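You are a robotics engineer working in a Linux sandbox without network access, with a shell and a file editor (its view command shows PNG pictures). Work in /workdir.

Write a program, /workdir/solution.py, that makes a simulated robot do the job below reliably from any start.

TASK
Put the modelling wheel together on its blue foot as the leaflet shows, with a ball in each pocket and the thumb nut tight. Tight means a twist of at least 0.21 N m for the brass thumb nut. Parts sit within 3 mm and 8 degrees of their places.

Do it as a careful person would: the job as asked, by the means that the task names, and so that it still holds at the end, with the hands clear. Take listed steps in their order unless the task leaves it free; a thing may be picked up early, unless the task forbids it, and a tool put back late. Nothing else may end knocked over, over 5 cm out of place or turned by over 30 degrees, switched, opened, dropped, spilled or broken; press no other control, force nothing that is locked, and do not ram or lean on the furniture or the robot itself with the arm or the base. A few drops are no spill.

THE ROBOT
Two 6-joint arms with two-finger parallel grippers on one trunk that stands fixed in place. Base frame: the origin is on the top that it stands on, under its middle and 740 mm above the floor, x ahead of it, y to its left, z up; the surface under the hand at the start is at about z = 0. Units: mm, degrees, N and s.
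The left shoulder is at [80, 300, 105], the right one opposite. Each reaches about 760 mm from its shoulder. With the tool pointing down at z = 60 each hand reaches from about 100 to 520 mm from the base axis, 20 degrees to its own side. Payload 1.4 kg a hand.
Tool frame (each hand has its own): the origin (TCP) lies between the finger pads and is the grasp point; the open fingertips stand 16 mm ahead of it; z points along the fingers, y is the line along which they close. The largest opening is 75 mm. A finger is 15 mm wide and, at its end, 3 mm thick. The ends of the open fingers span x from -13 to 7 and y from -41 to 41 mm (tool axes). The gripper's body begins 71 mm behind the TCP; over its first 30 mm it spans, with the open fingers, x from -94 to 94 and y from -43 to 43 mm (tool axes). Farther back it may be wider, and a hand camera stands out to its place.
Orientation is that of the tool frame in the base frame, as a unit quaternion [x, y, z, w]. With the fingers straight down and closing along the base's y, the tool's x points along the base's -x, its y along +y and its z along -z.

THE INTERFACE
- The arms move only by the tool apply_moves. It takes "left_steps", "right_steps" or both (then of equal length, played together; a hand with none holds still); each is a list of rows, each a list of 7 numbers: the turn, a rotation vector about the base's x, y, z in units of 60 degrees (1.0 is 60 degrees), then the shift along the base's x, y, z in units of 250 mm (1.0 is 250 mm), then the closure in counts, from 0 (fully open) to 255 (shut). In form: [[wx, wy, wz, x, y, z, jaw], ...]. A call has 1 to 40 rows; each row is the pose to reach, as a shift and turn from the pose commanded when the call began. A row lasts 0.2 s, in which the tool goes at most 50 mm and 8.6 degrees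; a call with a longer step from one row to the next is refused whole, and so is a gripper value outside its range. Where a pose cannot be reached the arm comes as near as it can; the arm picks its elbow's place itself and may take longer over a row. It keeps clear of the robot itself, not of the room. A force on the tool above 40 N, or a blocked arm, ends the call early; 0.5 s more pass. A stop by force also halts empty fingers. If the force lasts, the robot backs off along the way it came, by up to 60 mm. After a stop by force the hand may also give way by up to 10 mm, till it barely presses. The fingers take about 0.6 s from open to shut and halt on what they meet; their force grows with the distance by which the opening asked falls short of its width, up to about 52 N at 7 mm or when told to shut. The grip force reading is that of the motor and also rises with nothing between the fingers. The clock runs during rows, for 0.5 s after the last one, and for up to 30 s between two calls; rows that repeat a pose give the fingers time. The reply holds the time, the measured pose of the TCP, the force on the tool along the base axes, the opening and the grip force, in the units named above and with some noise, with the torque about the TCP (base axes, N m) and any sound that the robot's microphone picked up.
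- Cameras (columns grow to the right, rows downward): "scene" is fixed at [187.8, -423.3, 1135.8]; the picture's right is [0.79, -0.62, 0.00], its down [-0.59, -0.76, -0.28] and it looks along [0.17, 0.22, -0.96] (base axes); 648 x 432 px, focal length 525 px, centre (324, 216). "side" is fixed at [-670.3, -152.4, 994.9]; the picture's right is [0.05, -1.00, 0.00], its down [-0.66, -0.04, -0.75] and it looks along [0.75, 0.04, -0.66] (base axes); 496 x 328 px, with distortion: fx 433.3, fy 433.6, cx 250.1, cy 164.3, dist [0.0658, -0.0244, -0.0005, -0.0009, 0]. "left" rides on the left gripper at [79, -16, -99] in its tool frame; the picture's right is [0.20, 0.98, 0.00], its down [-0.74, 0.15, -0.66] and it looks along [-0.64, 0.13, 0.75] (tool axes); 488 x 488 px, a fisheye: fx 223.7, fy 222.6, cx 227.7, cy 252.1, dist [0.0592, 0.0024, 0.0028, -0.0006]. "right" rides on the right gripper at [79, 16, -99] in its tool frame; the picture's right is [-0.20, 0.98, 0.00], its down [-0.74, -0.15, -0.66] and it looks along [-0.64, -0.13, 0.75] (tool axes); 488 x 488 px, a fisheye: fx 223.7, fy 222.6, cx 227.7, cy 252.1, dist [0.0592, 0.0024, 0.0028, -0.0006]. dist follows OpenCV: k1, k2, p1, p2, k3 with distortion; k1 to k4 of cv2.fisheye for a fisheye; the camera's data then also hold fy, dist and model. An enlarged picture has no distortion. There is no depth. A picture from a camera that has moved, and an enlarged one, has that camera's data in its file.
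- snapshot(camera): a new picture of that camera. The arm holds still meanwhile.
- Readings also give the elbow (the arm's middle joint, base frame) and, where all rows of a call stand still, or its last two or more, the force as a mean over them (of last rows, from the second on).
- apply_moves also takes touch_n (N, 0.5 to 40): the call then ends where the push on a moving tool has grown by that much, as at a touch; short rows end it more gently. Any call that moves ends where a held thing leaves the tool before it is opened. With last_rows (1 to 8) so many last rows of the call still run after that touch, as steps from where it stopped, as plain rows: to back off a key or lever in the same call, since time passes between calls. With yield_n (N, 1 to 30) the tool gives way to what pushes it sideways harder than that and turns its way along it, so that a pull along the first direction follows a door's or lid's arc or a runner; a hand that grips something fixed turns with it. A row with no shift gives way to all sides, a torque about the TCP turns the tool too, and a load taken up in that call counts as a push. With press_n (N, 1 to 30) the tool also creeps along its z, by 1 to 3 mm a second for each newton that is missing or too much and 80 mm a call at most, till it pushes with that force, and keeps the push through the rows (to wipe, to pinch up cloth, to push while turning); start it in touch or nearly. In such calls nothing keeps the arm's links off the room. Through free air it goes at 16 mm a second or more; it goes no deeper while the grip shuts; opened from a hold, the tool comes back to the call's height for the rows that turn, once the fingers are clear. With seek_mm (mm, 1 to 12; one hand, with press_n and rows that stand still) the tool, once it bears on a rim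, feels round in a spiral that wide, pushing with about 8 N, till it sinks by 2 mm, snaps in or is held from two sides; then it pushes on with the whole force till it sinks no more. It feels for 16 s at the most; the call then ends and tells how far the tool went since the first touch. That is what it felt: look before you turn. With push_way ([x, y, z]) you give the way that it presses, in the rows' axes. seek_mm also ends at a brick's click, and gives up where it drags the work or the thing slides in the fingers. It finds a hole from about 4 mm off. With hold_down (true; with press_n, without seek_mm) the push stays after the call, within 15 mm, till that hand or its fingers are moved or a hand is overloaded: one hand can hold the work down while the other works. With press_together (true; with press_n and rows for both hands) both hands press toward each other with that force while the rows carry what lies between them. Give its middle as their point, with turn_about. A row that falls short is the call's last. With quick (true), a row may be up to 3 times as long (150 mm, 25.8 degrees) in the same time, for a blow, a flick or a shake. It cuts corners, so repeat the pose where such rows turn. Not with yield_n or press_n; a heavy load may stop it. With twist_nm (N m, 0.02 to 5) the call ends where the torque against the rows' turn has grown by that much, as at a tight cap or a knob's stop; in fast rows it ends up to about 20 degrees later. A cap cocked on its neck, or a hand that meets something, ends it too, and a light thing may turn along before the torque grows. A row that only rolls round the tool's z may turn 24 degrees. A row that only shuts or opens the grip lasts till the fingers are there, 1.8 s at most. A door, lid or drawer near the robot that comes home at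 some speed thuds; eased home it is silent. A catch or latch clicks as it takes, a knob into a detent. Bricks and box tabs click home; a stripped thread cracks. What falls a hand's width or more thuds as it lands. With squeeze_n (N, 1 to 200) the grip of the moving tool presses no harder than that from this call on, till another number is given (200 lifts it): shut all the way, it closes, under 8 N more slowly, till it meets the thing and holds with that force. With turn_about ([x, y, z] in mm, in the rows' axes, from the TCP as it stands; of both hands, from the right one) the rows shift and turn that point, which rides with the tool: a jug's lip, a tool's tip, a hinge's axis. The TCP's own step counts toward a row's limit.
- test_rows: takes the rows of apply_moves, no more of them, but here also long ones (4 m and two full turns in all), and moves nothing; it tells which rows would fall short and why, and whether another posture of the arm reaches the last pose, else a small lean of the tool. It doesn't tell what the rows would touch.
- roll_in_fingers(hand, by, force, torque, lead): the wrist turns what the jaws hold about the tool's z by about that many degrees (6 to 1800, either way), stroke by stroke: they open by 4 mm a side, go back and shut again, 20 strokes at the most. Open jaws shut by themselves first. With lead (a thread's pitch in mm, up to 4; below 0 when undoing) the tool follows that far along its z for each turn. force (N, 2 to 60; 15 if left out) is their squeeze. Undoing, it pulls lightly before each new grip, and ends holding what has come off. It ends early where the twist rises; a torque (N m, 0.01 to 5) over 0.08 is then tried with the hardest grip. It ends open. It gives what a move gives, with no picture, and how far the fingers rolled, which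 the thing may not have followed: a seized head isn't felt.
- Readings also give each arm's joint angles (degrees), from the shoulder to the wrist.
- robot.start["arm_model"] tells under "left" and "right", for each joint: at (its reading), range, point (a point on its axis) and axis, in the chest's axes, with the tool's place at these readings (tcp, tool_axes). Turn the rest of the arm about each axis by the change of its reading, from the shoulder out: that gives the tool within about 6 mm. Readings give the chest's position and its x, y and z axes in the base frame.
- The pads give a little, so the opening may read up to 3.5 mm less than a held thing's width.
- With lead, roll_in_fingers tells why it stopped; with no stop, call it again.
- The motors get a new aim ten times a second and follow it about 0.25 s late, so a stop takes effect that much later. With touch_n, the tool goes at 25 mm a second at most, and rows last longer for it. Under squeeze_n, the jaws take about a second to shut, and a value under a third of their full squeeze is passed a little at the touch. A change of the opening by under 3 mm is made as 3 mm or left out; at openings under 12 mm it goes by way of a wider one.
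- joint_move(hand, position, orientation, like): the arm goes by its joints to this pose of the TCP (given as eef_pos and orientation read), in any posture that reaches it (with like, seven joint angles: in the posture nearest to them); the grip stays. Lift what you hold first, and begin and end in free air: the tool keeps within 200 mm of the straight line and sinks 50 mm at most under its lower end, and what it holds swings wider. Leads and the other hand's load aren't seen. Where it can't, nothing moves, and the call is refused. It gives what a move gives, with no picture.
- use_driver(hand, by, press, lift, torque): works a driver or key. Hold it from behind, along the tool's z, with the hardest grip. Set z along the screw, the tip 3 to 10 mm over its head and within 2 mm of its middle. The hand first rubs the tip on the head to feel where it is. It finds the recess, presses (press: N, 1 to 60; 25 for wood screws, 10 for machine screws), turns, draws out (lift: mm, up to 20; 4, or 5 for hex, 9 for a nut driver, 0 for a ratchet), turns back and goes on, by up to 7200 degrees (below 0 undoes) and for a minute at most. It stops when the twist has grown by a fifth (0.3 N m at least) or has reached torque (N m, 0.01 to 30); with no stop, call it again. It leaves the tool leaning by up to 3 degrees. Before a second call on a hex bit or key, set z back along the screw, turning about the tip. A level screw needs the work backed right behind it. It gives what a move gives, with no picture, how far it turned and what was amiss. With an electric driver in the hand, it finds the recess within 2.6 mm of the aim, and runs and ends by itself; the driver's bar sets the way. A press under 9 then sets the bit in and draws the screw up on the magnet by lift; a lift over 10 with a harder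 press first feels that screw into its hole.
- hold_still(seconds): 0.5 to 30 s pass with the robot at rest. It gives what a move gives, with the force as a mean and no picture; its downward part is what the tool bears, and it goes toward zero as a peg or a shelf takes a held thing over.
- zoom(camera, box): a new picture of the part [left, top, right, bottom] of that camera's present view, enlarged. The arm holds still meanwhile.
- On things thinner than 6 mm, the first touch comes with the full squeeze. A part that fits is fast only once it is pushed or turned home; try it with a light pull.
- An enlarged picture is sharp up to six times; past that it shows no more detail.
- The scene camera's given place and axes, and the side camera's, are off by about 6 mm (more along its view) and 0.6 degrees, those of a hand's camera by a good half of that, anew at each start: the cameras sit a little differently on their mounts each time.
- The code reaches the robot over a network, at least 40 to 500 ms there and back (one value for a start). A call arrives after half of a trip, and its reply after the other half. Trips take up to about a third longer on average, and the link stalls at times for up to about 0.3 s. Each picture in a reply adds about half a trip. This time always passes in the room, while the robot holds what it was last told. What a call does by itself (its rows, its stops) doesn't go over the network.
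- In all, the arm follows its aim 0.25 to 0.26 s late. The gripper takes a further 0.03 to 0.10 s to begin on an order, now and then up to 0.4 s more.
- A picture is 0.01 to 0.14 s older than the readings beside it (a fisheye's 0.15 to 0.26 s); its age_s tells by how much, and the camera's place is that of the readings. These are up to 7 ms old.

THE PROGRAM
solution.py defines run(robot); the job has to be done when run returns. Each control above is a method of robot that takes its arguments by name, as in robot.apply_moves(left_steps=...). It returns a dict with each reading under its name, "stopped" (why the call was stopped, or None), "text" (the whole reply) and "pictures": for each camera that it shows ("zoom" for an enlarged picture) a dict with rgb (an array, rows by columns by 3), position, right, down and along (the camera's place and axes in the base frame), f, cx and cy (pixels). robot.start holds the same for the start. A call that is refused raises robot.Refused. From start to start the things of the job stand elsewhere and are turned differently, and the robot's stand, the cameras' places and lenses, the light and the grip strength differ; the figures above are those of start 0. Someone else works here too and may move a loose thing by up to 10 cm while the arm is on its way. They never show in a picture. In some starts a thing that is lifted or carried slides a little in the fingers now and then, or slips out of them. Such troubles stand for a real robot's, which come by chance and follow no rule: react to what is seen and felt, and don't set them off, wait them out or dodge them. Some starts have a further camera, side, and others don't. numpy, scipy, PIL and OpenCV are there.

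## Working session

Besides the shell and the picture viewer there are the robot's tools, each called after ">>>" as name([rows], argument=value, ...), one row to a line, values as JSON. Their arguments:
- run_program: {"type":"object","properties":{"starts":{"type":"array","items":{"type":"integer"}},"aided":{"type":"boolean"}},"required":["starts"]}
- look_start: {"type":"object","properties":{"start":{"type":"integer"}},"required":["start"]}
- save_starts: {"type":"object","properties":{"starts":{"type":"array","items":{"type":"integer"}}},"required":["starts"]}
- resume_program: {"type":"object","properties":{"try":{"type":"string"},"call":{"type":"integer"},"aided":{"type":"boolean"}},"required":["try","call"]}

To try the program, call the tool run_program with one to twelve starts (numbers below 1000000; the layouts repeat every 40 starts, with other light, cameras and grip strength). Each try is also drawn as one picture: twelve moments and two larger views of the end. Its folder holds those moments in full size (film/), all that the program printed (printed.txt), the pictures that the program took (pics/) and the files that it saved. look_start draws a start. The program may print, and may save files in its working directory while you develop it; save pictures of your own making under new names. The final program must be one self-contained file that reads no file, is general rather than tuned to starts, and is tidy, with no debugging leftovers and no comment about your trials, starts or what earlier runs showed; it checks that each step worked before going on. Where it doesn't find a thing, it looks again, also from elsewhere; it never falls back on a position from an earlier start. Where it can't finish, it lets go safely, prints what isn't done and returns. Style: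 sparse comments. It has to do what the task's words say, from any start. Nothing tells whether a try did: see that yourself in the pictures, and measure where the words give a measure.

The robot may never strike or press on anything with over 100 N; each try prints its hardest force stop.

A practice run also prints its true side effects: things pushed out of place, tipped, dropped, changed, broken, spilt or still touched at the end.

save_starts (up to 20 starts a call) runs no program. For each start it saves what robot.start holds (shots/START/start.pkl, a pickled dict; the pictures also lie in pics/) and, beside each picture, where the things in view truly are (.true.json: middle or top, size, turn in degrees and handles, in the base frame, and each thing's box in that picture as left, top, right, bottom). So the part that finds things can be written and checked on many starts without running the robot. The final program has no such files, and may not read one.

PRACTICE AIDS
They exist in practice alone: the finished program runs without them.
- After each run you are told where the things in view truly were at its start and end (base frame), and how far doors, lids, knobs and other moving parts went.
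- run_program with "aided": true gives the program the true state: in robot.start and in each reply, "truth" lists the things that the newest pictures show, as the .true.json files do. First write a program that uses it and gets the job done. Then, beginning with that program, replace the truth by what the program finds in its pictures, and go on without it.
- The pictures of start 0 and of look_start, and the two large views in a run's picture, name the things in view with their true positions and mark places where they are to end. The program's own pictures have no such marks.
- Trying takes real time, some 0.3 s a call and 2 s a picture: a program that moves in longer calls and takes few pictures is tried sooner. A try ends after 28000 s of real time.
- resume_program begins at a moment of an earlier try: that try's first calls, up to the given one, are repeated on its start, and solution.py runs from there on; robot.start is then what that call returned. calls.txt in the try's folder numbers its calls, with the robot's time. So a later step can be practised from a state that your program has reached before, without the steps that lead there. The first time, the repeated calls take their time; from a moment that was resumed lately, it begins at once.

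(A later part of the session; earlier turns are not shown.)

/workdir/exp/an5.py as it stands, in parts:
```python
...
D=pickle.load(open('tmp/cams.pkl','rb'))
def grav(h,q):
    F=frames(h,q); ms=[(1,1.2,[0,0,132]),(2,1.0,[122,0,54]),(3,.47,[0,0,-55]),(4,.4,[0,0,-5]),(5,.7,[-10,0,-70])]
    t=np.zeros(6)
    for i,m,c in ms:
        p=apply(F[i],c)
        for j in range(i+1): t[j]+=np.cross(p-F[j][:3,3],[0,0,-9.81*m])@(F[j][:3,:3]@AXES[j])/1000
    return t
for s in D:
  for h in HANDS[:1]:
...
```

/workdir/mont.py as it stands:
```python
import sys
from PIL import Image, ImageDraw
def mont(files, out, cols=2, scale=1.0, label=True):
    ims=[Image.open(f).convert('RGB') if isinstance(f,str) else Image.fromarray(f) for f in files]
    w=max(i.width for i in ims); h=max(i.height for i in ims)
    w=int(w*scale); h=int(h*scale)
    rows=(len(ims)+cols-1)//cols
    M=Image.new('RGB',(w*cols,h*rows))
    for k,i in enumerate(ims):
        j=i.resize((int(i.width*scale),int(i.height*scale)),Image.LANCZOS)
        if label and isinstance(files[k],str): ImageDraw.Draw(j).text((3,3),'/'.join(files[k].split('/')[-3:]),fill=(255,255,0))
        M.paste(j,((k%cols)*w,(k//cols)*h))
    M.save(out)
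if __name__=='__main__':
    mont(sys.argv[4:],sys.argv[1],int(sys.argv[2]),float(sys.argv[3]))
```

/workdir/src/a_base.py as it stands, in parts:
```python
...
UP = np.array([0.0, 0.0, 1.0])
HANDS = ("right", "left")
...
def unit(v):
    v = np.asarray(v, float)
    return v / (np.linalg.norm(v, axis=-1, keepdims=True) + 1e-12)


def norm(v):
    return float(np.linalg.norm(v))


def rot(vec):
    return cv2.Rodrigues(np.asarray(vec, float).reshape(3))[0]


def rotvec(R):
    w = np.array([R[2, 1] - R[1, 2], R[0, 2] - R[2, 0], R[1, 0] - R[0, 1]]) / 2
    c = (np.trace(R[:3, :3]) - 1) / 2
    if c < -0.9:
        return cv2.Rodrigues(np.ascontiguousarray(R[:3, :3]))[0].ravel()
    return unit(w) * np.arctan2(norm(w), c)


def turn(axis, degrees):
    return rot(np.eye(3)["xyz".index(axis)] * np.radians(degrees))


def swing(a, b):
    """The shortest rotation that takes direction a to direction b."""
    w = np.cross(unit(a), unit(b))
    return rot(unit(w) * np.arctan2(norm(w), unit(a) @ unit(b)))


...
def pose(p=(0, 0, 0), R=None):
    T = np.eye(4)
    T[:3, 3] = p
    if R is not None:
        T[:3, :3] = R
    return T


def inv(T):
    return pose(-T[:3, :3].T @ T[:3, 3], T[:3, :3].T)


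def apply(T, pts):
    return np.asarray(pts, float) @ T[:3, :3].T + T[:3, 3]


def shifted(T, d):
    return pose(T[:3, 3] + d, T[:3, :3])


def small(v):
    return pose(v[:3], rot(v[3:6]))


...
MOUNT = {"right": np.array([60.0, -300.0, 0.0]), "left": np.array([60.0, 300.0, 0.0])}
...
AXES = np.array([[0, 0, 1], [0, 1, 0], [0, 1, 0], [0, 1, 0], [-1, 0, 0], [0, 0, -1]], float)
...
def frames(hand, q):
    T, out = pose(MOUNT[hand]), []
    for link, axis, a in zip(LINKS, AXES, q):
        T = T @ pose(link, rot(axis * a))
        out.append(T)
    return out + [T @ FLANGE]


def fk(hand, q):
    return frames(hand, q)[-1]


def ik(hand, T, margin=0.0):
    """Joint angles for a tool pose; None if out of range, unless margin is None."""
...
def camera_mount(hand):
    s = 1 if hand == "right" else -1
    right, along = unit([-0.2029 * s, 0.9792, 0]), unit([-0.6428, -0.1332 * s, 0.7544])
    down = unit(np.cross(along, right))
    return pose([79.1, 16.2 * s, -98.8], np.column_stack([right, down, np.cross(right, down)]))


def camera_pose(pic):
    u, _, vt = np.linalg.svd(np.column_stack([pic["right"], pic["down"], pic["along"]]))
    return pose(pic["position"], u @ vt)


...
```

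View /workdir/tmp/a.png

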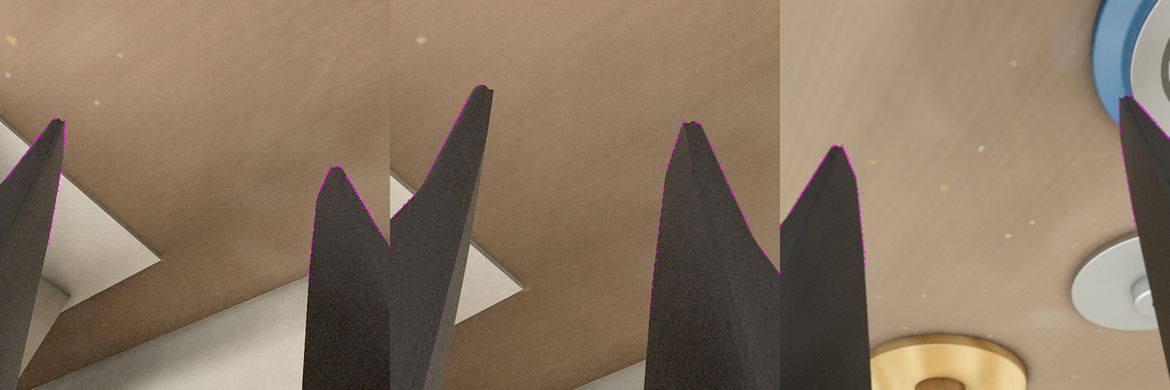

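```bash
cd /workdir
cat > exp/an9.py <<'EOF'
src=open('/workdir/exp/an5.py').read(); exec(src[:src.index('for s in D:')])
S6=np.array([1,1,1,.01745,.01745,.01745])
for s in D:
    h='right'; V=[d for d in D[s] if d['k'][1]==h]; M=camera_mount(h); dd=[]
    for d in V:
        d['T']=d['read']@inv(M); d['q']=ik(h,d['T'],None); d['g']=grav(h,d['q']); F=frames(h,d['q'])
        J=np.array([np.r_[np.cross(F[j][:3,:3]@AXES[j],d['read'][:3,3]-F[j][:3,3]),F[j][:3,:3]@AXES[j]] for j in range(6)]).T; d['J']=J
        cov=np.linalg.inv(d['H']+1e-6*np.eye(6))+J@np.diag(np.radians([.12,.03,.03,.03,.1,.1])**2)@J.T
        d['L']=np.linalg.inv(np.linalg.cholesky(cov)); a=np.array(d['r']['right_joint angles'])[[0,1,3,4,5,6]]-[0,0,90,90,90,0]; dd.append(a-np.degrees(d['q']))
    print(s,len(V),'joint read - ik',np.mean(dd,0),np.std(dd,0))
    for mode in ('outer','inner','inner+tilt','outer+turn'):
        def pred(x,d):
            dq=(x[:6]+np.r_[0,x[6:10],0]*d['g'])/57.3; B=pose(MOUNT[h])@small(x[10:16]*S6)@pose(-MOUNT[h]); Tl=small(x[16:22]*S6)
            if mode=='outer': T=B@fk(h,d['q']+dq)
            if mode=='outer+turn': T=B@fk(h,d['q']+dq); T=pose(T[:3,3],rot(x[22:25]/57.3)@T[:3,:3])
            if mode=='inner': T=fk(h,ik(h,pose(x[10:13])@d['T'],None)+dq)
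            if mode=='inner+tilt': T=fk(h,ik(h,B@d['T'],None)+dq)
            return T@Tl@M
        def err(x,d): C=pred(x,d); return np.r_[C[:3,3]-d['true'][:3,3],rotvec(C[:3,:3]@d['true'][:3,:3].T)]
        so=least_squares(lambda x:np.r_[np.concatenate([d['L']@err(x,d) for d in V]),x/10],np.zeros(25),loss='soft_l1')
        E=np.array([np.linalg.solve(d['J'],err(so.x,d)) for d in V])*57.3
        print('  ',mode,round(np.sqrt(np.mean(so.fun[:-25]**2)),2),np.median(np.abs(E),0)*1.5,so.x.round(1).tolist())
EOF
python3 exp/an9.py
```

```text
6 17 joint read - ik [-0.07  0.21 -0.23  0.02 -0.03 -0.01] [0.07 0.08 0.18 0.11 0.04 0.07]
   outer 0.73 [0.2  0.28 0.35 0.26 0.28 0.13] [0.0, -0.4, -1.6, -5.0, -1.6, -0.9, 0.1, 0.2, 0.1, 1.5, -20.1, -4.1, -1.8, -0.3, -0.7, 0.0, -2.5, -1.8, -3.0, 0.2, -0.5, 0.5, 0.0, 0.0, 0.0]
   inner 0.91 [0.34 0.46 0.43 0.27 0.38 0.17] [0.1, -1.2, 1.8, -6.1, -1.2, -0.8, 0.1, -0.1, 0.2, -1.0, -19.9, -2.3, 1.5, 0.0, 0.0, -0.0, -2.6, -1.4, -6.8, 0.2, -0.9, 0.3, 0.0, 0.0, 0.0]
   inner+tilt 0.7 [0.22 0.24 0.39 0.16 0.23 0.13] [0.3, -0.4, 1.2, -5.9, -1.4, -1.0, 0.1, -0.1, 0.3, -0.4, -19.0, -2.8, 0.8, -0.2, -0.8, -0.2, -2.7, -1.9, -5.3, 0.0, -0.8, 0.5, 0.0, 0.0, 0.0]
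   outer+turn 0.69 [0.17 0.25 0.28 0.21 0.23 0.17] [0.0, -0.2, -1.9, -4.8, -1.7, -1.1, 0.1, 0.2, 0.0, 1.5, -19.8, -3.0, -3.2, -0.0, -0.8, 0.0, -2.4, -2.2, -3.3, -0.0, -0.5, 0.4, -0.4, -0.1, -0.4]
7 27 joint read - ik [ 0.09  0.05 -0.02 -0.03  0.08  0.11] [0.05 0.08 0.09 0.04 0.05 0.05]
   outer 0.5 [0.06 0.07 0.12 0.1  0.1  0.08] [-0.1, 0.3, 0.1, 0.4, -0.8, -1.7, 0.0, 0.1, 0.3, 1.8, 4.3, 1.9, -0.1, -0.1, -1.0, -0.1, -2.1, -0.4, 2.4, 0.1, 0.3, -1.4, 0.0, 0.0, 0.0]
   inner 1.5 [0.22 0.15 0.2  0.12 0.45 0.22] [-0.0, -0.4, 0.6, 0.4, -0.4, -1.7, 0.1, -0.0, 0.2, 1.5, 1.5, 2.5, -0.0, -0.0, 0.0, 0.0, -2.5, -0.4, 2.0, 0.2, 0.3, -1.4, 0.0, 0.0, 0.0]
   inner+tilt 0.49 [0.07 0.07 0.12 0.1  0.1  0.07] [-0.1, 0.3, 0.1, 0.4, -0.8, -1.7, 0.0, 0.1, 0.3, 1.8, 4.3, 1.9, 0.0, -0.1, -1.0, -0.1, -2.1, -0.4, 2.5, 0.1, 0.3, -1.4, 0.0, 0.0, 0.0]
   outer+turn 0.49 [0.07 0.07 0.1  0.1  0.1  0.07] [-0.1, 0.3, -0.1, 0.4, -0.8, -1.7, 0.0, 0.1, 0.3, 1.8, 4.4, 1.9, -0.4, -0.0, -1.0, -0.1, -2.1, -0.4, 2.4, 0.1, 0.3, -1.4, -0.0, 0.0, -0.1]
9 29 joint read - ik [ 0.15 -0.02  0.02  0.01  0.16  0.12] [0.07 0.09 0.1  0.06 0.05 0.07]
   outer 0.52 [0.12 0.04 0.1  0.05 0.09 0.05] [0.2, 0.3, -0.2, 0.8, 1.5, -0.4, 0.0, 0.1, 0.3, 2.0, 5.5, 3.6, 1.5, 0.2, -0.7, 0.2, -0.2, 2.0, 0.0, 0.1, 0.5, -1.9, 0.0, 0.0, 0.0]
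   inner 0.84 [0.25 0.11 0.14 0.09 0.38 0.11] [0.5, -0.2, -0.1, 0.8, 1.5, -0.4, 0.0, 0.1, 0.2, 1.1, 4.0, 3.2, 1.5, -0.0, 0.0, 0.0, -0.4, 1.9, -0.6, 0.1, 0.4, -1.9, 0.0, 0.0, 0.0]
   inner+tilt 0.52 [0.12 0.05 0.09 0.05 0.09 0.05] [0.2, 0.3, -0.2, 0.8, 1.5, -0.4, 0.0, 0.1, 0.3, 1.9, 5.6, 3.7, 1.5, 0.2, -0.7, 0.2, -0.2, 2.0, 0.0, 0.1, 0.4, -1.9, 0.0, 0.0, 0.0]
   outer+turn 0.5 [0.13 0.05 0.09 0.06 0.09 0.04] [0.2, 0.3, -0.3, 0.8, 1.5, -0.4, 0.0, 0.1, 0.3, 2.0, 5.5, 3.8, 1.3, 0.3, -0.7, 0.2, -0.2, 2.0, 0.1, 0.1, 0.4, -2.0, -0.1, -0.0, -0.1]
```

```bash
cd /workdir
cat > src/b_vision.py <<'EOF'


# ---------------------------------------------------------------- pictures

class View:
    """An undistorted picture with its camera pose and a mask of what the hand covers."""

    def __init__(self, rgb, f, centre, C, covers=()):
        self.rgb, self.f, self.centre, self.C, self.covers = rgb, f, np.array(centre, float), C, covers
        self.img = cv2.GaussianBlur(rgb.astype(np.float32), (0, 0), 0.8)
        self.cache = {}
        free = np.ones(rgb.shape[:2], np.uint8)
        for pts in covers:
            corners = np.clip(self.project(pts), -2e4, 2e4).astype(np.int32)
            cv2.fillConvexPoly(free, cv2.convexHull(corners), 0)
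        free[[0, -1]] = free[:, [0, -1]] = 0
        self.free = cv2.erode(free, np.ones((7, 7), np.uint8)).astype(np.float32)

    @property
    def eye(self):
        return self.C[:3, 3]

    def project(self, Y):
        return self.f * Y[..., :2] / np.maximum(Y[..., 2:], 1) + self.centre - 0.5

    def px(self, X):
        return self.project((X - self.eye) @ self.C[:3, :3])

    def on_plane(self, uv, z):
        xy = (np.asarray(uv, float) + 0.5 - self.centre) / self.f
        d = np.concatenate([xy, np.ones_like(xy[..., :1])], -1) @ self.C[:3, :3].T
        return self.eye + d * (z - self.eye[2]) / np.minimum(d[..., 2:], -1e-3)

    def density(self, p):
        """Pixels per mm at a point."""
        return self.f / max((p - self.eye) @ self.C[:3, 2], 20)

    def shrunk(self, factor):
        n = int(round(3 * np.log2(min(factor, 1))))
        if n == 0:
            return self
        if n not in self.cache:
            k = max(2 ** (n / 3), 0.1)
            rgb = cv2.resize(self.rgb.astype(np.float32), None, fx=k, fy=k, interpolation=cv2.INTER_AREA)
            self.cache[n] = View(rgb, self.f * k, self.centre * k, self.C, self.covers)
        self.cache[n].C = self.C
        return self.cache[n]

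    def shows(self, X):
        return sample(self.free, self.px(X)) > 0.5

    def colours(self, X):
        return sample(self.img, self.px(X))[self.shows(X)]

    def field(self):
        """Edge directions as doubled angles, saturated and spread over a few pixels."""
        if "field" not in self.cache:
            g = np.log(self.img + 15)
            gx, gy = cv2.Sobel(g, -1, 1, 0) / 8, cv2.Sobel(g, -1, 0, 1) / 8
            a, b = (gx * gx - gy * gy).sum(2), (2 * gx * gy).sum(2)
            F = np.dstack([a, b]) * (self.free / (np.hypot(a, b) + 0.05 ** 2))[..., None]
            self.cache["field"] = cv2.GaussianBlur(F, (0, 0), 1.3) * self.free[..., None]
        return self.cache["field"]

    def noise(self):
        if "noise" not in self.cache:
            self.cache["noise"] = float(np.percentile(np.linalg.norm(np.diff(self.img[::4], axis=1), axis=2), 35))
        return self.cache["noise"]


def sample(img, uv):
    flat = np.clip(uv.reshape(-1, 2), -1e4, 1e4).astype(np.float32)
    n = len(flat)
    grid = np.vstack([flat, np.zeros((1000 - n % 1000, 2), np.float32)]).reshape(-1, 1000, 2)
    out = cv2.remap(img, grid, None, cv2.INTER_LINEAR, borderMode=cv2.BORDER_REPLICATE)
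    return out.reshape((-1,) + img.shape[2:])[:n].reshape(uv.shape[:-1] + img.shape[2:])


# ---------------------------------------------------------------- shapes of the things

def ring(r, z=0.0, n=16, x=0.0, y=0.0):
    a = np.arange(n) * 2 * np.pi / n
    return np.column_stack([x + r * np.cos(a), y + r * np.sin(a), np.full(n, float(z))])


class Shape:
    """Edges of a thing: rims (r, z, count, x, y), flanks (r, z0, z1, count) and lines (a, b, count).
    The upright cylinders in solids (r, z0, z1, x, y) hide the edges behind them."""

    def __init__(self, radius, height, grain, rims=(), flanks=(), lines=(), solids=(), spins=(0,), sphere=False):
        self.radius, self.height, self.grain, self.spins, self.sphere = radius, height, grain, spins, sphere
        self.rims, self.flanks, self.solids = list(rims), list(flanks), list(solids)
        self.points = [ring(*r) for r in rims] + [np.linspace(a, b, n + 2)[1:-1] for a, b, n in lines]
        self.tangents = [np.cross(UP, ring(1, 0, r[2])) for r in rims]
        self.tangents += [np.tile(unit(np.subtract(b, a)), (n, 1)) for a, b, n in lines]

    def hides(self, P, eye):
        d = eye - P
        dz = np.where(np.abs(d[:, 2]) < 1e-6, 1e-6, d[:, 2])
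        hidden = np.zeros(len(P), bool)
        for r, z0, z1, *c in self.solids:
            xy = P[:, :2] - (c or 0)
            ta, tb = (z0 + 0.1 - P[:, 2]) / dz, (z1 - 0.1 - P[:, 2]) / dz
            lo, hi = np.maximum(np.minimum(ta, tb), 0), np.minimum(np.maximum(ta, tb), 1)
            t = np.clip(-(xy * d[:, :2]).sum(1) / ((d[:, :2] ** 2).sum(1) + 1e-9), lo, hi)
            hidden |= (hi > lo) & (np.linalg.norm(xy + t[:, None] * d[:, :2], axis=1) < r - 0.1)
        return hidden

    def edges(self, eye):
        if self.sphere:
            r, ray = self.radius, eye - UP * self.radius
            d, R = norm(ray), swing(UP, ray)
            P = ring(r * np.sqrt(max(1 - (r / d) ** 2, 0)), r * r / d, 48)
            return P @ R.T + UP * r, np.cross(UP, P / r) @ R.T
        P, D = list(self.points), list(self.tangents)
        for r, z0, z1, n in self.flanks:
            for side in (1, -1) if norm(eye[:2]) > 2 * r else ():
                a = np.arctan2(eye[1], eye[0]) + side * np.arccos(r / norm(eye[:2]))
                P.append([r * np.cos(a), r * np.sin(a), 0] + np.outer(np.linspace(z0, z1, n), UP))
                D.append(np.tile(UP, (n, 1)))
        P, D = np.vstack(P), np.vstack(D)
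        keep = ~self.hides(P, eye)
        return P[keep], D[keep]

    def hulls(self, T, pad=0.0):
        solids = self.solids or [(self.radius, 0, self.height)]
        return [apply(T, np.vstack([ring(r + pad, z0 - pad, 32, *c), ring(r + pad, z1 + pad, 32, *c)]))
                for r, z0, z1, *c in solids]


def outline(corners, n):
    return [(a, b, n) for a, b in zip(corners, corners[1:] + corners[:1])]


POCKETS = ring(44, 0, 6)
BOARD_HALF, BOARD_TOP = np.array([112.5, 117.5]), 14.0
SPINDLE_TOP, SHOULDER = 88.0, 67.0
SEAT = {"cage": 22.0, "ball": 22.0, "plate": 42.0, "collar": 67.0, "nut": 76.0, "top": 50.0}
SHAPES = {
    "foot": Shape(78, 88, 2.0, [(61, 21.7, 80), (46, 22.1, 60), (42, 22.1, 60), (77.6, 8, 60), (2.9, 88, 8)],
                  [(5.9, 26, 62, 10), (3.5, 70, 85, 4)],
                  solids=[(77.6, 0, 8), (65, 0, 18), (61, 0, 21.7), (5.9, 0, 67), (2.9, 0, 88)]),
    "cage": Shape(60, 19, 2.0, [(60, 7, 100), (6.4, 19, 16), (15.6, 18.7, 20)]
                  + [(9.93, 7, 20, x, y) for x, y, _ in POCKETS], [(16, 9, 17, 3)],
                  solids=[(60, 3, 7), (15.6, 0, 18.7)], spins=np.arange(-30, 30, 6)),
    "plate": Shape(68, 24, 2.5, [(67.7, 7.5, 120), (6.2, 24, 20), (19.6, 23, 24)], [(20, 10, 21, 4)],
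                   solids=[(67.7, 0, 7.5), (19.6, 0, 23)]),
    "top": Shape(90, 95, 3.0, [(89.7, 11.5, 130), (26.8, 12, 40), (11, 95, 14)],
                 [(26.8, 14, 42, 8), (13.3, 58, 88, 10)],
                 solids=[(89.7, 0, 11.5), (26.8, 0, 47), (13, 0, 92), (11, 0, 95)]),
    "nut": Shape(15.5, 12, 1.3, [(15.3, 12, 56), (4.22, 12, 16), (4.22, 0, 16), (15.3, 0, 56)], [(15.3, 1.5, 10.5, 6)],
                 solids=[(15.3, 0, 12)]),
    "collar": Shape(14, 9, 1.3, [(14, 8.5, 56), (14, 0.5, 56)], [(14, 1.5, 7.5, 5)], solids=[(14, 0.5, 8.5)]),
    "ball": Shape(10, 20, 1.0, sphere=True),
}


# ---------------------------------------------------------------- fitting shapes to edges

class Fit:
    """A fitted pose, the share of its edges that was in view, and the share of those that was found."""

    def __init__(self, T, quality=0.0, seen=0.0, info=None):
        self.T, self.quality, self.seen, self.info = T, quality, seen, info

    @property
    def p(self):
        return self.T[:3, 3]


def model_edges(view, shape, T):
    P, D = shape.edges(apply(inv(T), view.eye))
    X = apply(T, P)
    uv = view.px(X)
    t = unit(view.px(X + 0.1 * D @ T[:3, :3].T) - uv)
    return X, uv, np.column_stack([t[:, 1], -t[:, 0]])


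def find_edges(view, uv, n, reach, rising=False):
    """Offset along each normal to the best nearby edge, and that edge's strength."""
    s = np.arange(-np.ceil(reach) - 1, np.ceil(reach) + 1.01, 0.5)
    t = np.column_stack([-n[:, 1], n[:, 0]])[:, None]
    a, b, c = (sample(view.img, uv[:, None] + s[None, :, None] * n[:, None] + k * t) for k in (-1.5, 0, 1.5))
    step = ((a + b + c)[:, 2:] - (a + b + c)[:, :-2]) / 3
    g = np.maximum(step.sum(2) / 1.7, 0) if rising else np.linalg.norm(step, axis=2)
    mid, s = g[:, 1:-1], s[2:-2]
    peak = (mid >= g[:, :-2]) & (mid > g[:, 2:]) & (mid > max(1.0, 1.3 * view.noise()))
    peak &= np.linalg.norm(a - c, axis=2)[:, 2:-2] / 3 < 0.45 * mid
    score = peak * np.sqrt(mid) * np.exp(-0.5 * (s / (0.6 * reach)) ** 2)
    i, k, found = score.argmax(1), np.arange(len(uv)), score.max(1) > 0
    lo, top, hi = g[k, i], g[k, i + 1], g[k, i + 2]
    return (s[i] + 0.25 * (lo - hi) / np.minimum(lo - 2 * top + hi, -1e-6)) * found, top * found


def refine(view, shape, T, sigma, prior=None, reach=None, rising=False):
    """Pull a pose onto the picture's edges; sigma (mm, degrees) ties it to the prior pose."""
    prior = T if prior is None else prior
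    tie = np.diag(1 / np.square(np.r_[sigma[:3], np.radians(sigma[3:])]))
    view = view.shrunk(4.5 / view.density(T[:3, 3]))
    first = max((reach or 2 * shape.grain) * view.density(T[:3, 3]), 3)
    for width in np.r_[first, np.geomspace(first, 2, 5), 2]:
        X, uv, n = model_edges(view, shape, T)
        shown = view.shows(X)
        if shown.sum() < 12:
            return Fit(T)
        X, uv, n = X[shown], uv[shown], n[shown]
        e, strength = find_edges(view, uv, n, width, rising)
        Y = apply(inv(view.C), X)
        g = np.column_stack([n, -(n * Y[:, :2]).sum(1) / Y[:, 2]]) * (view.f / Y[:, 2:]) @ view.C[:3, :3].T
        J = np.hstack([g, np.cross(X - T[:3, 3], g)])
        back = np.r_[prior[:3, 3] - T[:3, 3], rotvec(prior[:3, :3] @ T[:3, :3].T)]
        d = np.zeros(6)
        for c in np.array([0.6, 0.5, 0.35, 0.3]) * width:
            w = strength / (strength + 4) / (1 + ((e - J @ d) / c) ** 2) ** 2 / (4 + c * c)
            info = J.T @ (J * w[:, None])
            d = np.linalg.solve(info + tie, J.T @ (w * e) + tie @ back)
        T = pose(T[:3, 3] + d[:3], rot(d[3:]) @ T[:3, :3])
    return Fit(T, float(np.mean((np.abs(e - J @ d) < 1.1) & (strength > 0))), float(shown.mean()), info)


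def spread(span, step):
    a = np.arange(-int(span / step), int(span / step) + 1) * step
    x, y = np.meshgrid(a, a)
    keep = np.hypot(x, y) <= span + 1e-6
    return np.column_stack([x[keep], y[keep], np.zeros(keep.sum())])


def search(view, shape, guesses, shifts, sigma, keep=4):
    """Slide each guessed pose over the shifts, refine the best matches and return them, best first."""
    if len(shifts) == 0:
        return []
    middle = shifts.mean(0)
    coarse = view.shrunk(1.6 / shape.grain / view.density(guesses[0][:3, 3] + middle))
    matches = []
    for T in guesses:
        X, _, n = model_edges(coarse, shape, shifted(T, middle))
        pick = np.unique(np.linspace(0, len(X) - 1, 90).astype(int))
        X, n = X[pick] - middle, n[pick]
        doubled = np.column_stack([n[:, 0] ** 2 - n[:, 1] ** 2, 2 * n[:, 0] * n[:, 1]])
        Y = apply(inv(view.C), X).astype(np.float32) + (shifts @ view.C[:3, :3]).astype(np.float32)[:, None]
        score = np.einsum("ijk,jk->i", sample(coarse.field(), coarse.project(Y)), doubled) / len(X)
        for _ in range(keep):
            i = score.argmax()
            if score[i] > 0.03:
                matches.append((score[i], shifted(T, shifts[i])))
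            score[np.linalg.norm(shifts - shifts[i], axis=1) < 1.9 * shape.grain] = 0
    matches.sort(key=lambda m: -m[0])
    fits = [refine(view, shape, T, sigma) for _, T in matches[:keep]]
    return sorted(fits, key=lambda fit: -fit.quality * fit.seen ** 0.3)


FINGER = [np.array([[-5.5, 0, 16], [6.8, 0, 16], [6, 3, 15], [-5.5, 3, 15],
                    [7, 0, -12], [6, 8, -12], [-31, 0, -12], [-31, 6, -12]]),
          np.array([[7, 0, -12], [6, 8, -12], [-31, 0, -12], [-31, 6, -12],
                    [8, 0, -66], [8, 29, -66], [-86, 0, -58], [-86, 29, -62]])]
PALM = np.array([[x, y, z] for x in (-90, 10) for y in (-50, 50) for z in (-64, -90)])


def hand_hulls(opening):
    return [(part + [0, opening / 2, 0]) * [1, side, 1] for part in FINGER for side in (1, -1)] + [PALM]


def finger_shape(opening, eye_y):
    """The fingertips' outline as the hand's camera sees it, with the dark side always on the same hand."""
    v = np.array([[-22.47, 0.15, -3.66], [-5.4, -0.03, 14.89], [7.14, -0.06, 14.67], [5.38, 2.07, 15.8],
                  [5.97, 2.57, 14.44], [5.56, 3.15, 13.89], [5.54, 7.75, -12.02], [5.83, 12.93, -25.02]])
    lines = []
    for side in (1, -1):
        p = (v + [0, opening / 2, 0]) * [1, side, 1]
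        for a, b, n in [(0, 1, 14), (1, 2, 10), (3, 4, 3), (5, 6, 20), (6, 7, 10)]:
            if b > 2 or opening / 2 - side * eye_y > 8:
                lines.append((p[a], p[b], n) if side > 0 else (p[b], p[a], n))
    return Shape(40, 16, 1.0, lines=lines)
EOF
cat > dev.py <<'EOF'
import sys,glob,pickle,time
sys.path.insert(0,'/workdir')
for _f in sorted(glob.glob('/workdir/src/*.py')): exec(compile(open(_f).read(),_f,'exec'))
from mont import mont
np.set_printoptions(precision=2,suppress=True,linewidth=200)
def mkview(e):
    p=e['pic']; cov=[apply(inv(camera_mount(e['cam'])),h) for h in hand_hulls(e['read'][e['cam']+'_opening'])] if e['cam'] in HANDS else ()
    return View(p['rgb'],p['f'],(p['cx'],p['cy']),camera_pose(p),cov)
def draw(v,S,T,im=None,g=.7,col=(255,0,255)):
    if im is None: im=(255*(v.rgb/255.)**g*(.75+.25*v.free[...,None])).astype(np.uint8)
    for u in model_edges(v,S,T)[1]: cv2.circle(im,tuple(int(round(a)) for a in np.clip(u,-999,9999)),1,col,-1)
    return im
def truepose(t):
    n=t['name'].split()[-1]; c=np.array(t['centre'],float)
    if n=='ball': return pose(c-[0,0,10])
    return pose(c-[0,0,t['size'][2]/2],turn('z',t['yaw']))
EOF
cat > exp/b1.py <<'EOF'
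exec(open('/workdir/dev.py').read())
rows=[]
for fn in sorted(glob.glob('runs/00[56]_*/log.pkl')):
    log,tr=pickle.load(open(fn,'rb')); s=int(fn.split('start')[1].split('/')[0])
    for i,e in enumerate(log):
        if e['tag'][0]!='tile' and not isinstance(e['tag'][0],tuple): continue
        v=mkview(e)
        for t in tr:
            n=t['name'].split()[-1]
            if n not in SHAPES or (t['tilt'] and n!='ball') or (e['cam'] in HANDS and tuple(t['centre'])!=e['tag'][0]): continue
            S=SHAPES[n]; T=truepose(t)
            if v.shows(apply(T,ring(S.radius+18))).mean()<(.99 if e['cam']=='scene' else .3): continue
            t0=time.time(); dzs=(0,) if e['cam']=='scene' else (-10,0,10)
            F=search(v,S,[shifted(T@pose(R=turn('z',a)),[0,0,dz]) for a in S.spins for dz in dzs],spread(33,S.grain),(9,9,9,3,3,10))
            if not F: print('none',s,n); continue
            f=F[0]
            inner={'foot':ring(71,11),'cage':ring(26,7),'plate':ring(45,8),'top':ring(65,12),'nut':ring(10,12),'collar':ring(9,9),'ball':np.vstack([ring(r,0) for r in (1,3,5,7)])@swing(UP,v.eye-f.p).T+[0,0,10]}[n]
            c=v.colours(apply(pose(f.p),inner)); bg=np.median(v.colours(apply(pose(f.p),np.vstack([ring(S.radius+r,0,40) for r in (20,30)]))),0)
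            if len(c): rows.append((n,e['cam']=='scene',s,i,f.quality,f.seen,time.time()-t0,np.median(c,0),c.max(0),bg,f.T,f.p-T[:3,3]))
pickle.dump(rows,open('tmp/b1.pkl','wb'))
for n in SHAPES:
  for sc in (True,False):
    R=[r for r in rows if r[0]==n and r[1]==sc]
    if not R: continue
    c=np.array([r[7] for r in R])+4; pc=lambda a:np.percentile(a,[0,10,50,90,100])
    print(n,'scene' if sc else 'hand',len(R),'q',pc([r[4] for r in R]),'t%.2f'%np.mean([r[6] for r in R]),'\n     r/g',pc(c[:,0]/c[:,1]),'b/g',pc(c[:,2]/c[:,1]),'g',pc(c[:,1]).round())
for sc in (True,False):
    c=np.array([r[9] for r in rows if r[0] in('plate','top','foot') and r[1]==sc])+4; print('table r/g',pc(c[:,0]/c[:,1]),'b/g',pc(c[:,2]/c[:,1]),'g',pc(c[:,1]).round())
EOF
python3 exp/b1.py
```

```text
foot scene 11 q [0.94 0.95 0.97 0.99 0.99] t0.07 
     r/g [0.52 0.52 0.55 0.57 0.62] b/g [1.17 1.3  1.35 1.42 1.42] g [ 65.  70.  81.  96. 125.]
foot hand 11 q [0.93 0.94 0.96 0.97 0.99] t0.08 
     r/g [0.57 0.62 0.65 0.76 0.82] b/g [1.09 1.15 1.24 1.27 1.36] g [ 78.  79.  93. 106. 106.]
cage scene 2 q [0.96 0.97 0.98 0.99 1.  ] t0.09 
     r/g [1.15 1.19 1.34 1.5  1.54] b/g [0.11 0.13 0.19 0.25 0.27] g [ 94. 107. 159. 211. 224.]
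cage hand 9 q [0.94 0.94 0.98 0.99 1.  ] t0.17 
     r/g [1.35 1.51 1.56 1.64 1.65] b/g [0.11 0.11 0.12 0.16 0.19] g [ 79.  83. 102. 125. 173.]
plate scene 4 q [0.92 0.93 0.96 0.98 0.99] t0.05 
     r/g [0.99 1.   1.01 1.02 1.02] b/g [0.93 0.94 0.97 0.99 0.99] g [153. 167. 203. 209. 209.]
plate hand 11 q [0.85 0.87 0.95 0.98 0.98] t0.06 
     r/g [1.01 1.01 1.06 1.09 1.1 ] b/g [0.84 0.86 0.87 0.9  0.92] g [127. 133. 139. 147. 149.]
top scene 5 q [0.92 0.93 0.96 0.98 0.98] t0.06 
     r/g [1.24 1.28 1.37 1.38 1.38] b/g [0.47 0.49 0.56 0.58 0.59] g [124. 126. 133. 173. 194.]
top hand 8 q [0.53 0.8  0.95 0.97 0.98] t0.06 
     r/g [1.3  1.32 1.41 1.46 1.48] b/g [0.48 0.48 0.5  0.53 0.55] g [112. 119. 137. 147. 151.]
nut scene 9 q [0.46 0.81 0.96 0.98 1.  ] t0.04 
     r/g [1.09 1.1  1.33 1.52 1.53] b/g [0.12 0.13 0.18 0.32 0.33] g [ 89.  97. 141. 227. 234.]
nut hand 8 q [0.89 0.9  0.94 0.97 0.97] t0.07 
     r/g [1.49 1.51 1.57 1.66 1.72] b/g [0.11 0.11 0.12 0.13 0.13] g [ 83.  87.  99. 113. 114.]
collar scene 11 q [0.87 0.9  0.96 0.98 1.  ] t0.04 
     r/g [0.87 0.96 0.97 1.04 1.04] b/g [0.95 0.99 1.05 1.13 1.13] g [18. 20. 26. 50. 55.]
collar hand 8 q [0.81 0.88 0.96 0.97 0.97] t0.06 
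     r/g [0.97 0.97 1.04 1.12 1.15] b/g [0.83 0.87 0.96 1.01 1.04] g [16. 17. 19. 25. 30.]
ball scene 73 q [0.33 0.52 0.6  0.77 0.88] t0.04 
     r/g [0.98 1.   1.06 1.14 1.25] b/g [0.76 0.79 0.86 0.89 0.99] g [ 64.  94. 131. 157. 232.]
ball hand 32 q [0.43 0.73 0.83 0.9  0.94] t0.05 
     r/g [1.01 1.03 1.07 1.12 1.16] b/g [0.79 0.81 0.84 0.87 0.91] g [ 98. 115. 135. 153. 162.]
table r/g [1.19 1.24 1.3  1.34 1.36] b/g [0.68 0.69 0.73 0.75 0.75] g [ 67.  71.  85. 131. 138.]
table r/g [1.25 1.26 1.34 1.39 1.42] b/g [0.64 0.66 0.68 0.73 0.74] g [ 72.  76.  89. 101. 105.]
```

```bash
cd /workdir && ls && cat src/a_base.py
```

```text
dev.py
exp
mont.py
pics
runs
shots
solution.py
src
start0
tmp
truth.py
import cv2
import numpy as np
from scipy import ndimage
from scipy.optimize import least_squares

UP = np.array([0.0, 0.0, 1.0])
HANDS = ("right", "left")


# ---------------------------------------------------------------- geometry

def unit(v):
    v = np.asarray(v, float)
    return v / (np.linalg.norm(v, axis=-1, keepdims=True) + 1e-12)


def norm(v):
    return float(np.linalg.norm(v))


def rot(vec):
    return cv2.Rodrigues(np.asarray(vec, float).reshape(3))[0]


def rotvec(R):
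    w = np.array([R[2, 1] - R[1, 2], R[0, 2] - R[2, 0], R[1, 0] - R[0, 1]]) / 2
    c = (np.trace(R[:3, :3]) - 1) / 2
    if c < -0.9:
        return cv2.Rodrigues(np.ascontiguousarray(R[:3, :3]))[0].ravel()
    return unit(w) * np.arctan2(norm(w), c)


def turn(axis, degrees):
    return rot(np.eye(3)["xyz".index(axis)] * np.radians(degrees))


def swing(a, b):
    """The shortest rotation that takes direction a to direction b."""
    w = np.cross(unit(a), unit(b))
    return rot(unit(w) * np.arctan2(norm(w), unit(a) @ unit(b)))


def angle(a, b):
    return float(np.degrees(np.arccos(np.clip(unit(a) @ unit(b), -1, 1))))


def pose(p=(0, 0, 0), R=None):
    T = np.eye(4)
    T[:3, 3] = p
    if R is not None:
        T[:3, :3] = R
    return T


def inv(T):
    return pose(-T[:3, :3].T @ T[:3, 3], T[:3, :3].T)


def apply(T, pts):
    return np.asarray(pts, float) @ T[:3, :3].T + T[:3, 3]


def shifted(T, d):
    return pose(T[:3, 3] + d, T[:3, :3])


def small(v):
    return pose(v[:3], rot(v[3:6]))


def between(A, B, t):
    w = rotvec(B[:3, :3] @ A[:3, :3].T)
    return pose(A[:3, 3] + t * (B[:3, 3] - A[:3, 3]), rot(t * w) @ A[:3, :3])


def apart(A, B):
    return norm(A[:3, 3] - B[:3, 3]), np.degrees(norm(rotvec(B[:3, :3] @ A[:3, :3].T)))


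# ---------------------------------------------------------------- arm kinematics

MOUNT = {"right": np.array([60.0, -300.0, 0.0]), "left": np.array([60.0, 300.0, 0.0])}
LINKS = np.array([[0, 0, 0], [20, 0, 105], [0, 0, 264], [245, 0, 60], [0, 0, -74], [0, 0, 0]], float)
AXES = np.array([[0, 0, 1], [0, 1, 0], [0, 1, 0], [0, 1, 0], [-1, 0, 0], [0, 0, -1]], float)
DOWNWARD = np.diag([-1.0, 1.0, -1.0])
FLANGE = pose([-44, 0, -166.3], DOWNWARD)
LIMITS = np.radians([[-145, 145], [-80, 115], [-72, 82], [-175, -3], [-85, 85], [-116, 116]])


def frames(hand, q):
    T, out = pose(MOUNT[hand]), []
    for link, axis, a in zip(LINKS, AXES, q):
        T = T @ pose(link, rot(axis * a))
        out.append(T)
    return out + [T @ FLANGE]


def fk(hand, q):
    return frames(hand, q)[-1]


def ik(hand, T, margin=0.0):
    """Joint angles for a tool pose; None if out of range, unless margin is None."""
    F = T @ inv(FLANGE)
    w = F[:3, 3] - MOUNT[hand]
    q1 = np.arctan2(w[1], w[0])
    R = rot([0, 0, -q1]) @ F[:3, :3]
    q5 = np.arcsin(np.clip(R[1, 2], -1, 1))
    q6 = -np.arctan2(R[1, 0], R[1, 1])
    lean = np.arctan2(R[0, 2], R[2, 2])
    x = np.hypot(w[0], w[1]) + 74 * np.sin(lean) - 20
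    z = w[2] + 74 * np.cos(lean) - 105
    upper, fore, d = 264.0, np.hypot(245, 60), np.hypot(x, z)
    q2 = np.arctan2(x, z) - np.arccos(np.clip((upper ** 2 + d * d - fore ** 2) / (2 * upper * d), -1, 1))
    q3 = np.arccos(np.clip((d * d - upper ** 2 - fore ** 2) / (2 * upper * fore), -1, 1)) - np.arctan2(245, 60)
    q = np.array([q1, q2, q3, lean - q2 - q3, q5, q6])
    if margin is None:
        return q
    m = np.radians(margin)
    return q if np.all(q > LIMITS[:, 0] + m) and np.all(q < LIMITS[:, 1] - m) else None


def tool_axes(heading, lean=0.0, roll=0.0):
    """Fingers down, leaning outward toward the heading, then rolled about themselves."""
    return turn("z", heading) @ turn("y", -lean) @ turn("z", roll) @ DOWNWARD


def bearing(hand, p):
    return float(np.degrees(np.arctan2(p[1] - MOUNT[hand][1], p[0] - MOUNT[hand][0])))


def read_pose(reply, hand):
    q = unit(reply[hand + "_orientation"])
    return pose(reply[hand + "_eef_pos"], rot(unit(q[:3]) * 2 * np.arctan2(norm(q[:3]), q[3])))


def quaternion(T):
    w = rotvec(T)
    return [float(v) for v in np.append(unit(w) * np.sin(norm(w) / 2), np.cos(norm(w) / 2))]


def camera_mount(hand):
    s = 1 if hand == "right" else -1
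    right, along = unit([-0.2029 * s, 0.9792, 0]), unit([-0.6428, -0.1332 * s, 0.7544])
    down = unit(np.cross(along, right))
    return pose([79.1, 16.2 * s, -98.8], np.column_stack([right, down, np.cross(right, down)]))


def camera_pose(pic):
    u, _, vt = np.linalg.svd(np.column_stack([pic["right"], pic["down"], pic["along"]]))
    return pose(pic["position"], u @ vt)


def lens_pixels(pic, xy):
    """Pixels in a camera's plain picture for undistorted image-plane points."""
    x, y = np.asarray(xy, float).T
    r = np.hypot(x, y) + 1e-9
    k = pic.get("dist")
    if k is not None and pic.get("model") == "fisheye":
        t = np.arctan(r)
        g = t * (1 + k[0] * t ** 2 + k[1] * t ** 4 + k[2] * t ** 6 + k[3] * t ** 8) / r
        x, y = x * g, y * g
    elif k is not None:
        g = 1 + k[0] * r ** 2 + k[1] * r ** 4 + k[4] * r ** 6
        x, y = (x * g + 2 * k[2] * x * y + k[3] * (r * r + 2 * x * x),
                y * g + k[2] * (r * r + 2 * y * y) + 2 * k[3] * x * y)
    return np.column_stack([pic["f"] * x + pic["cx"], pic.get("fy", pic["f"]) * y + pic["cy"]])
```

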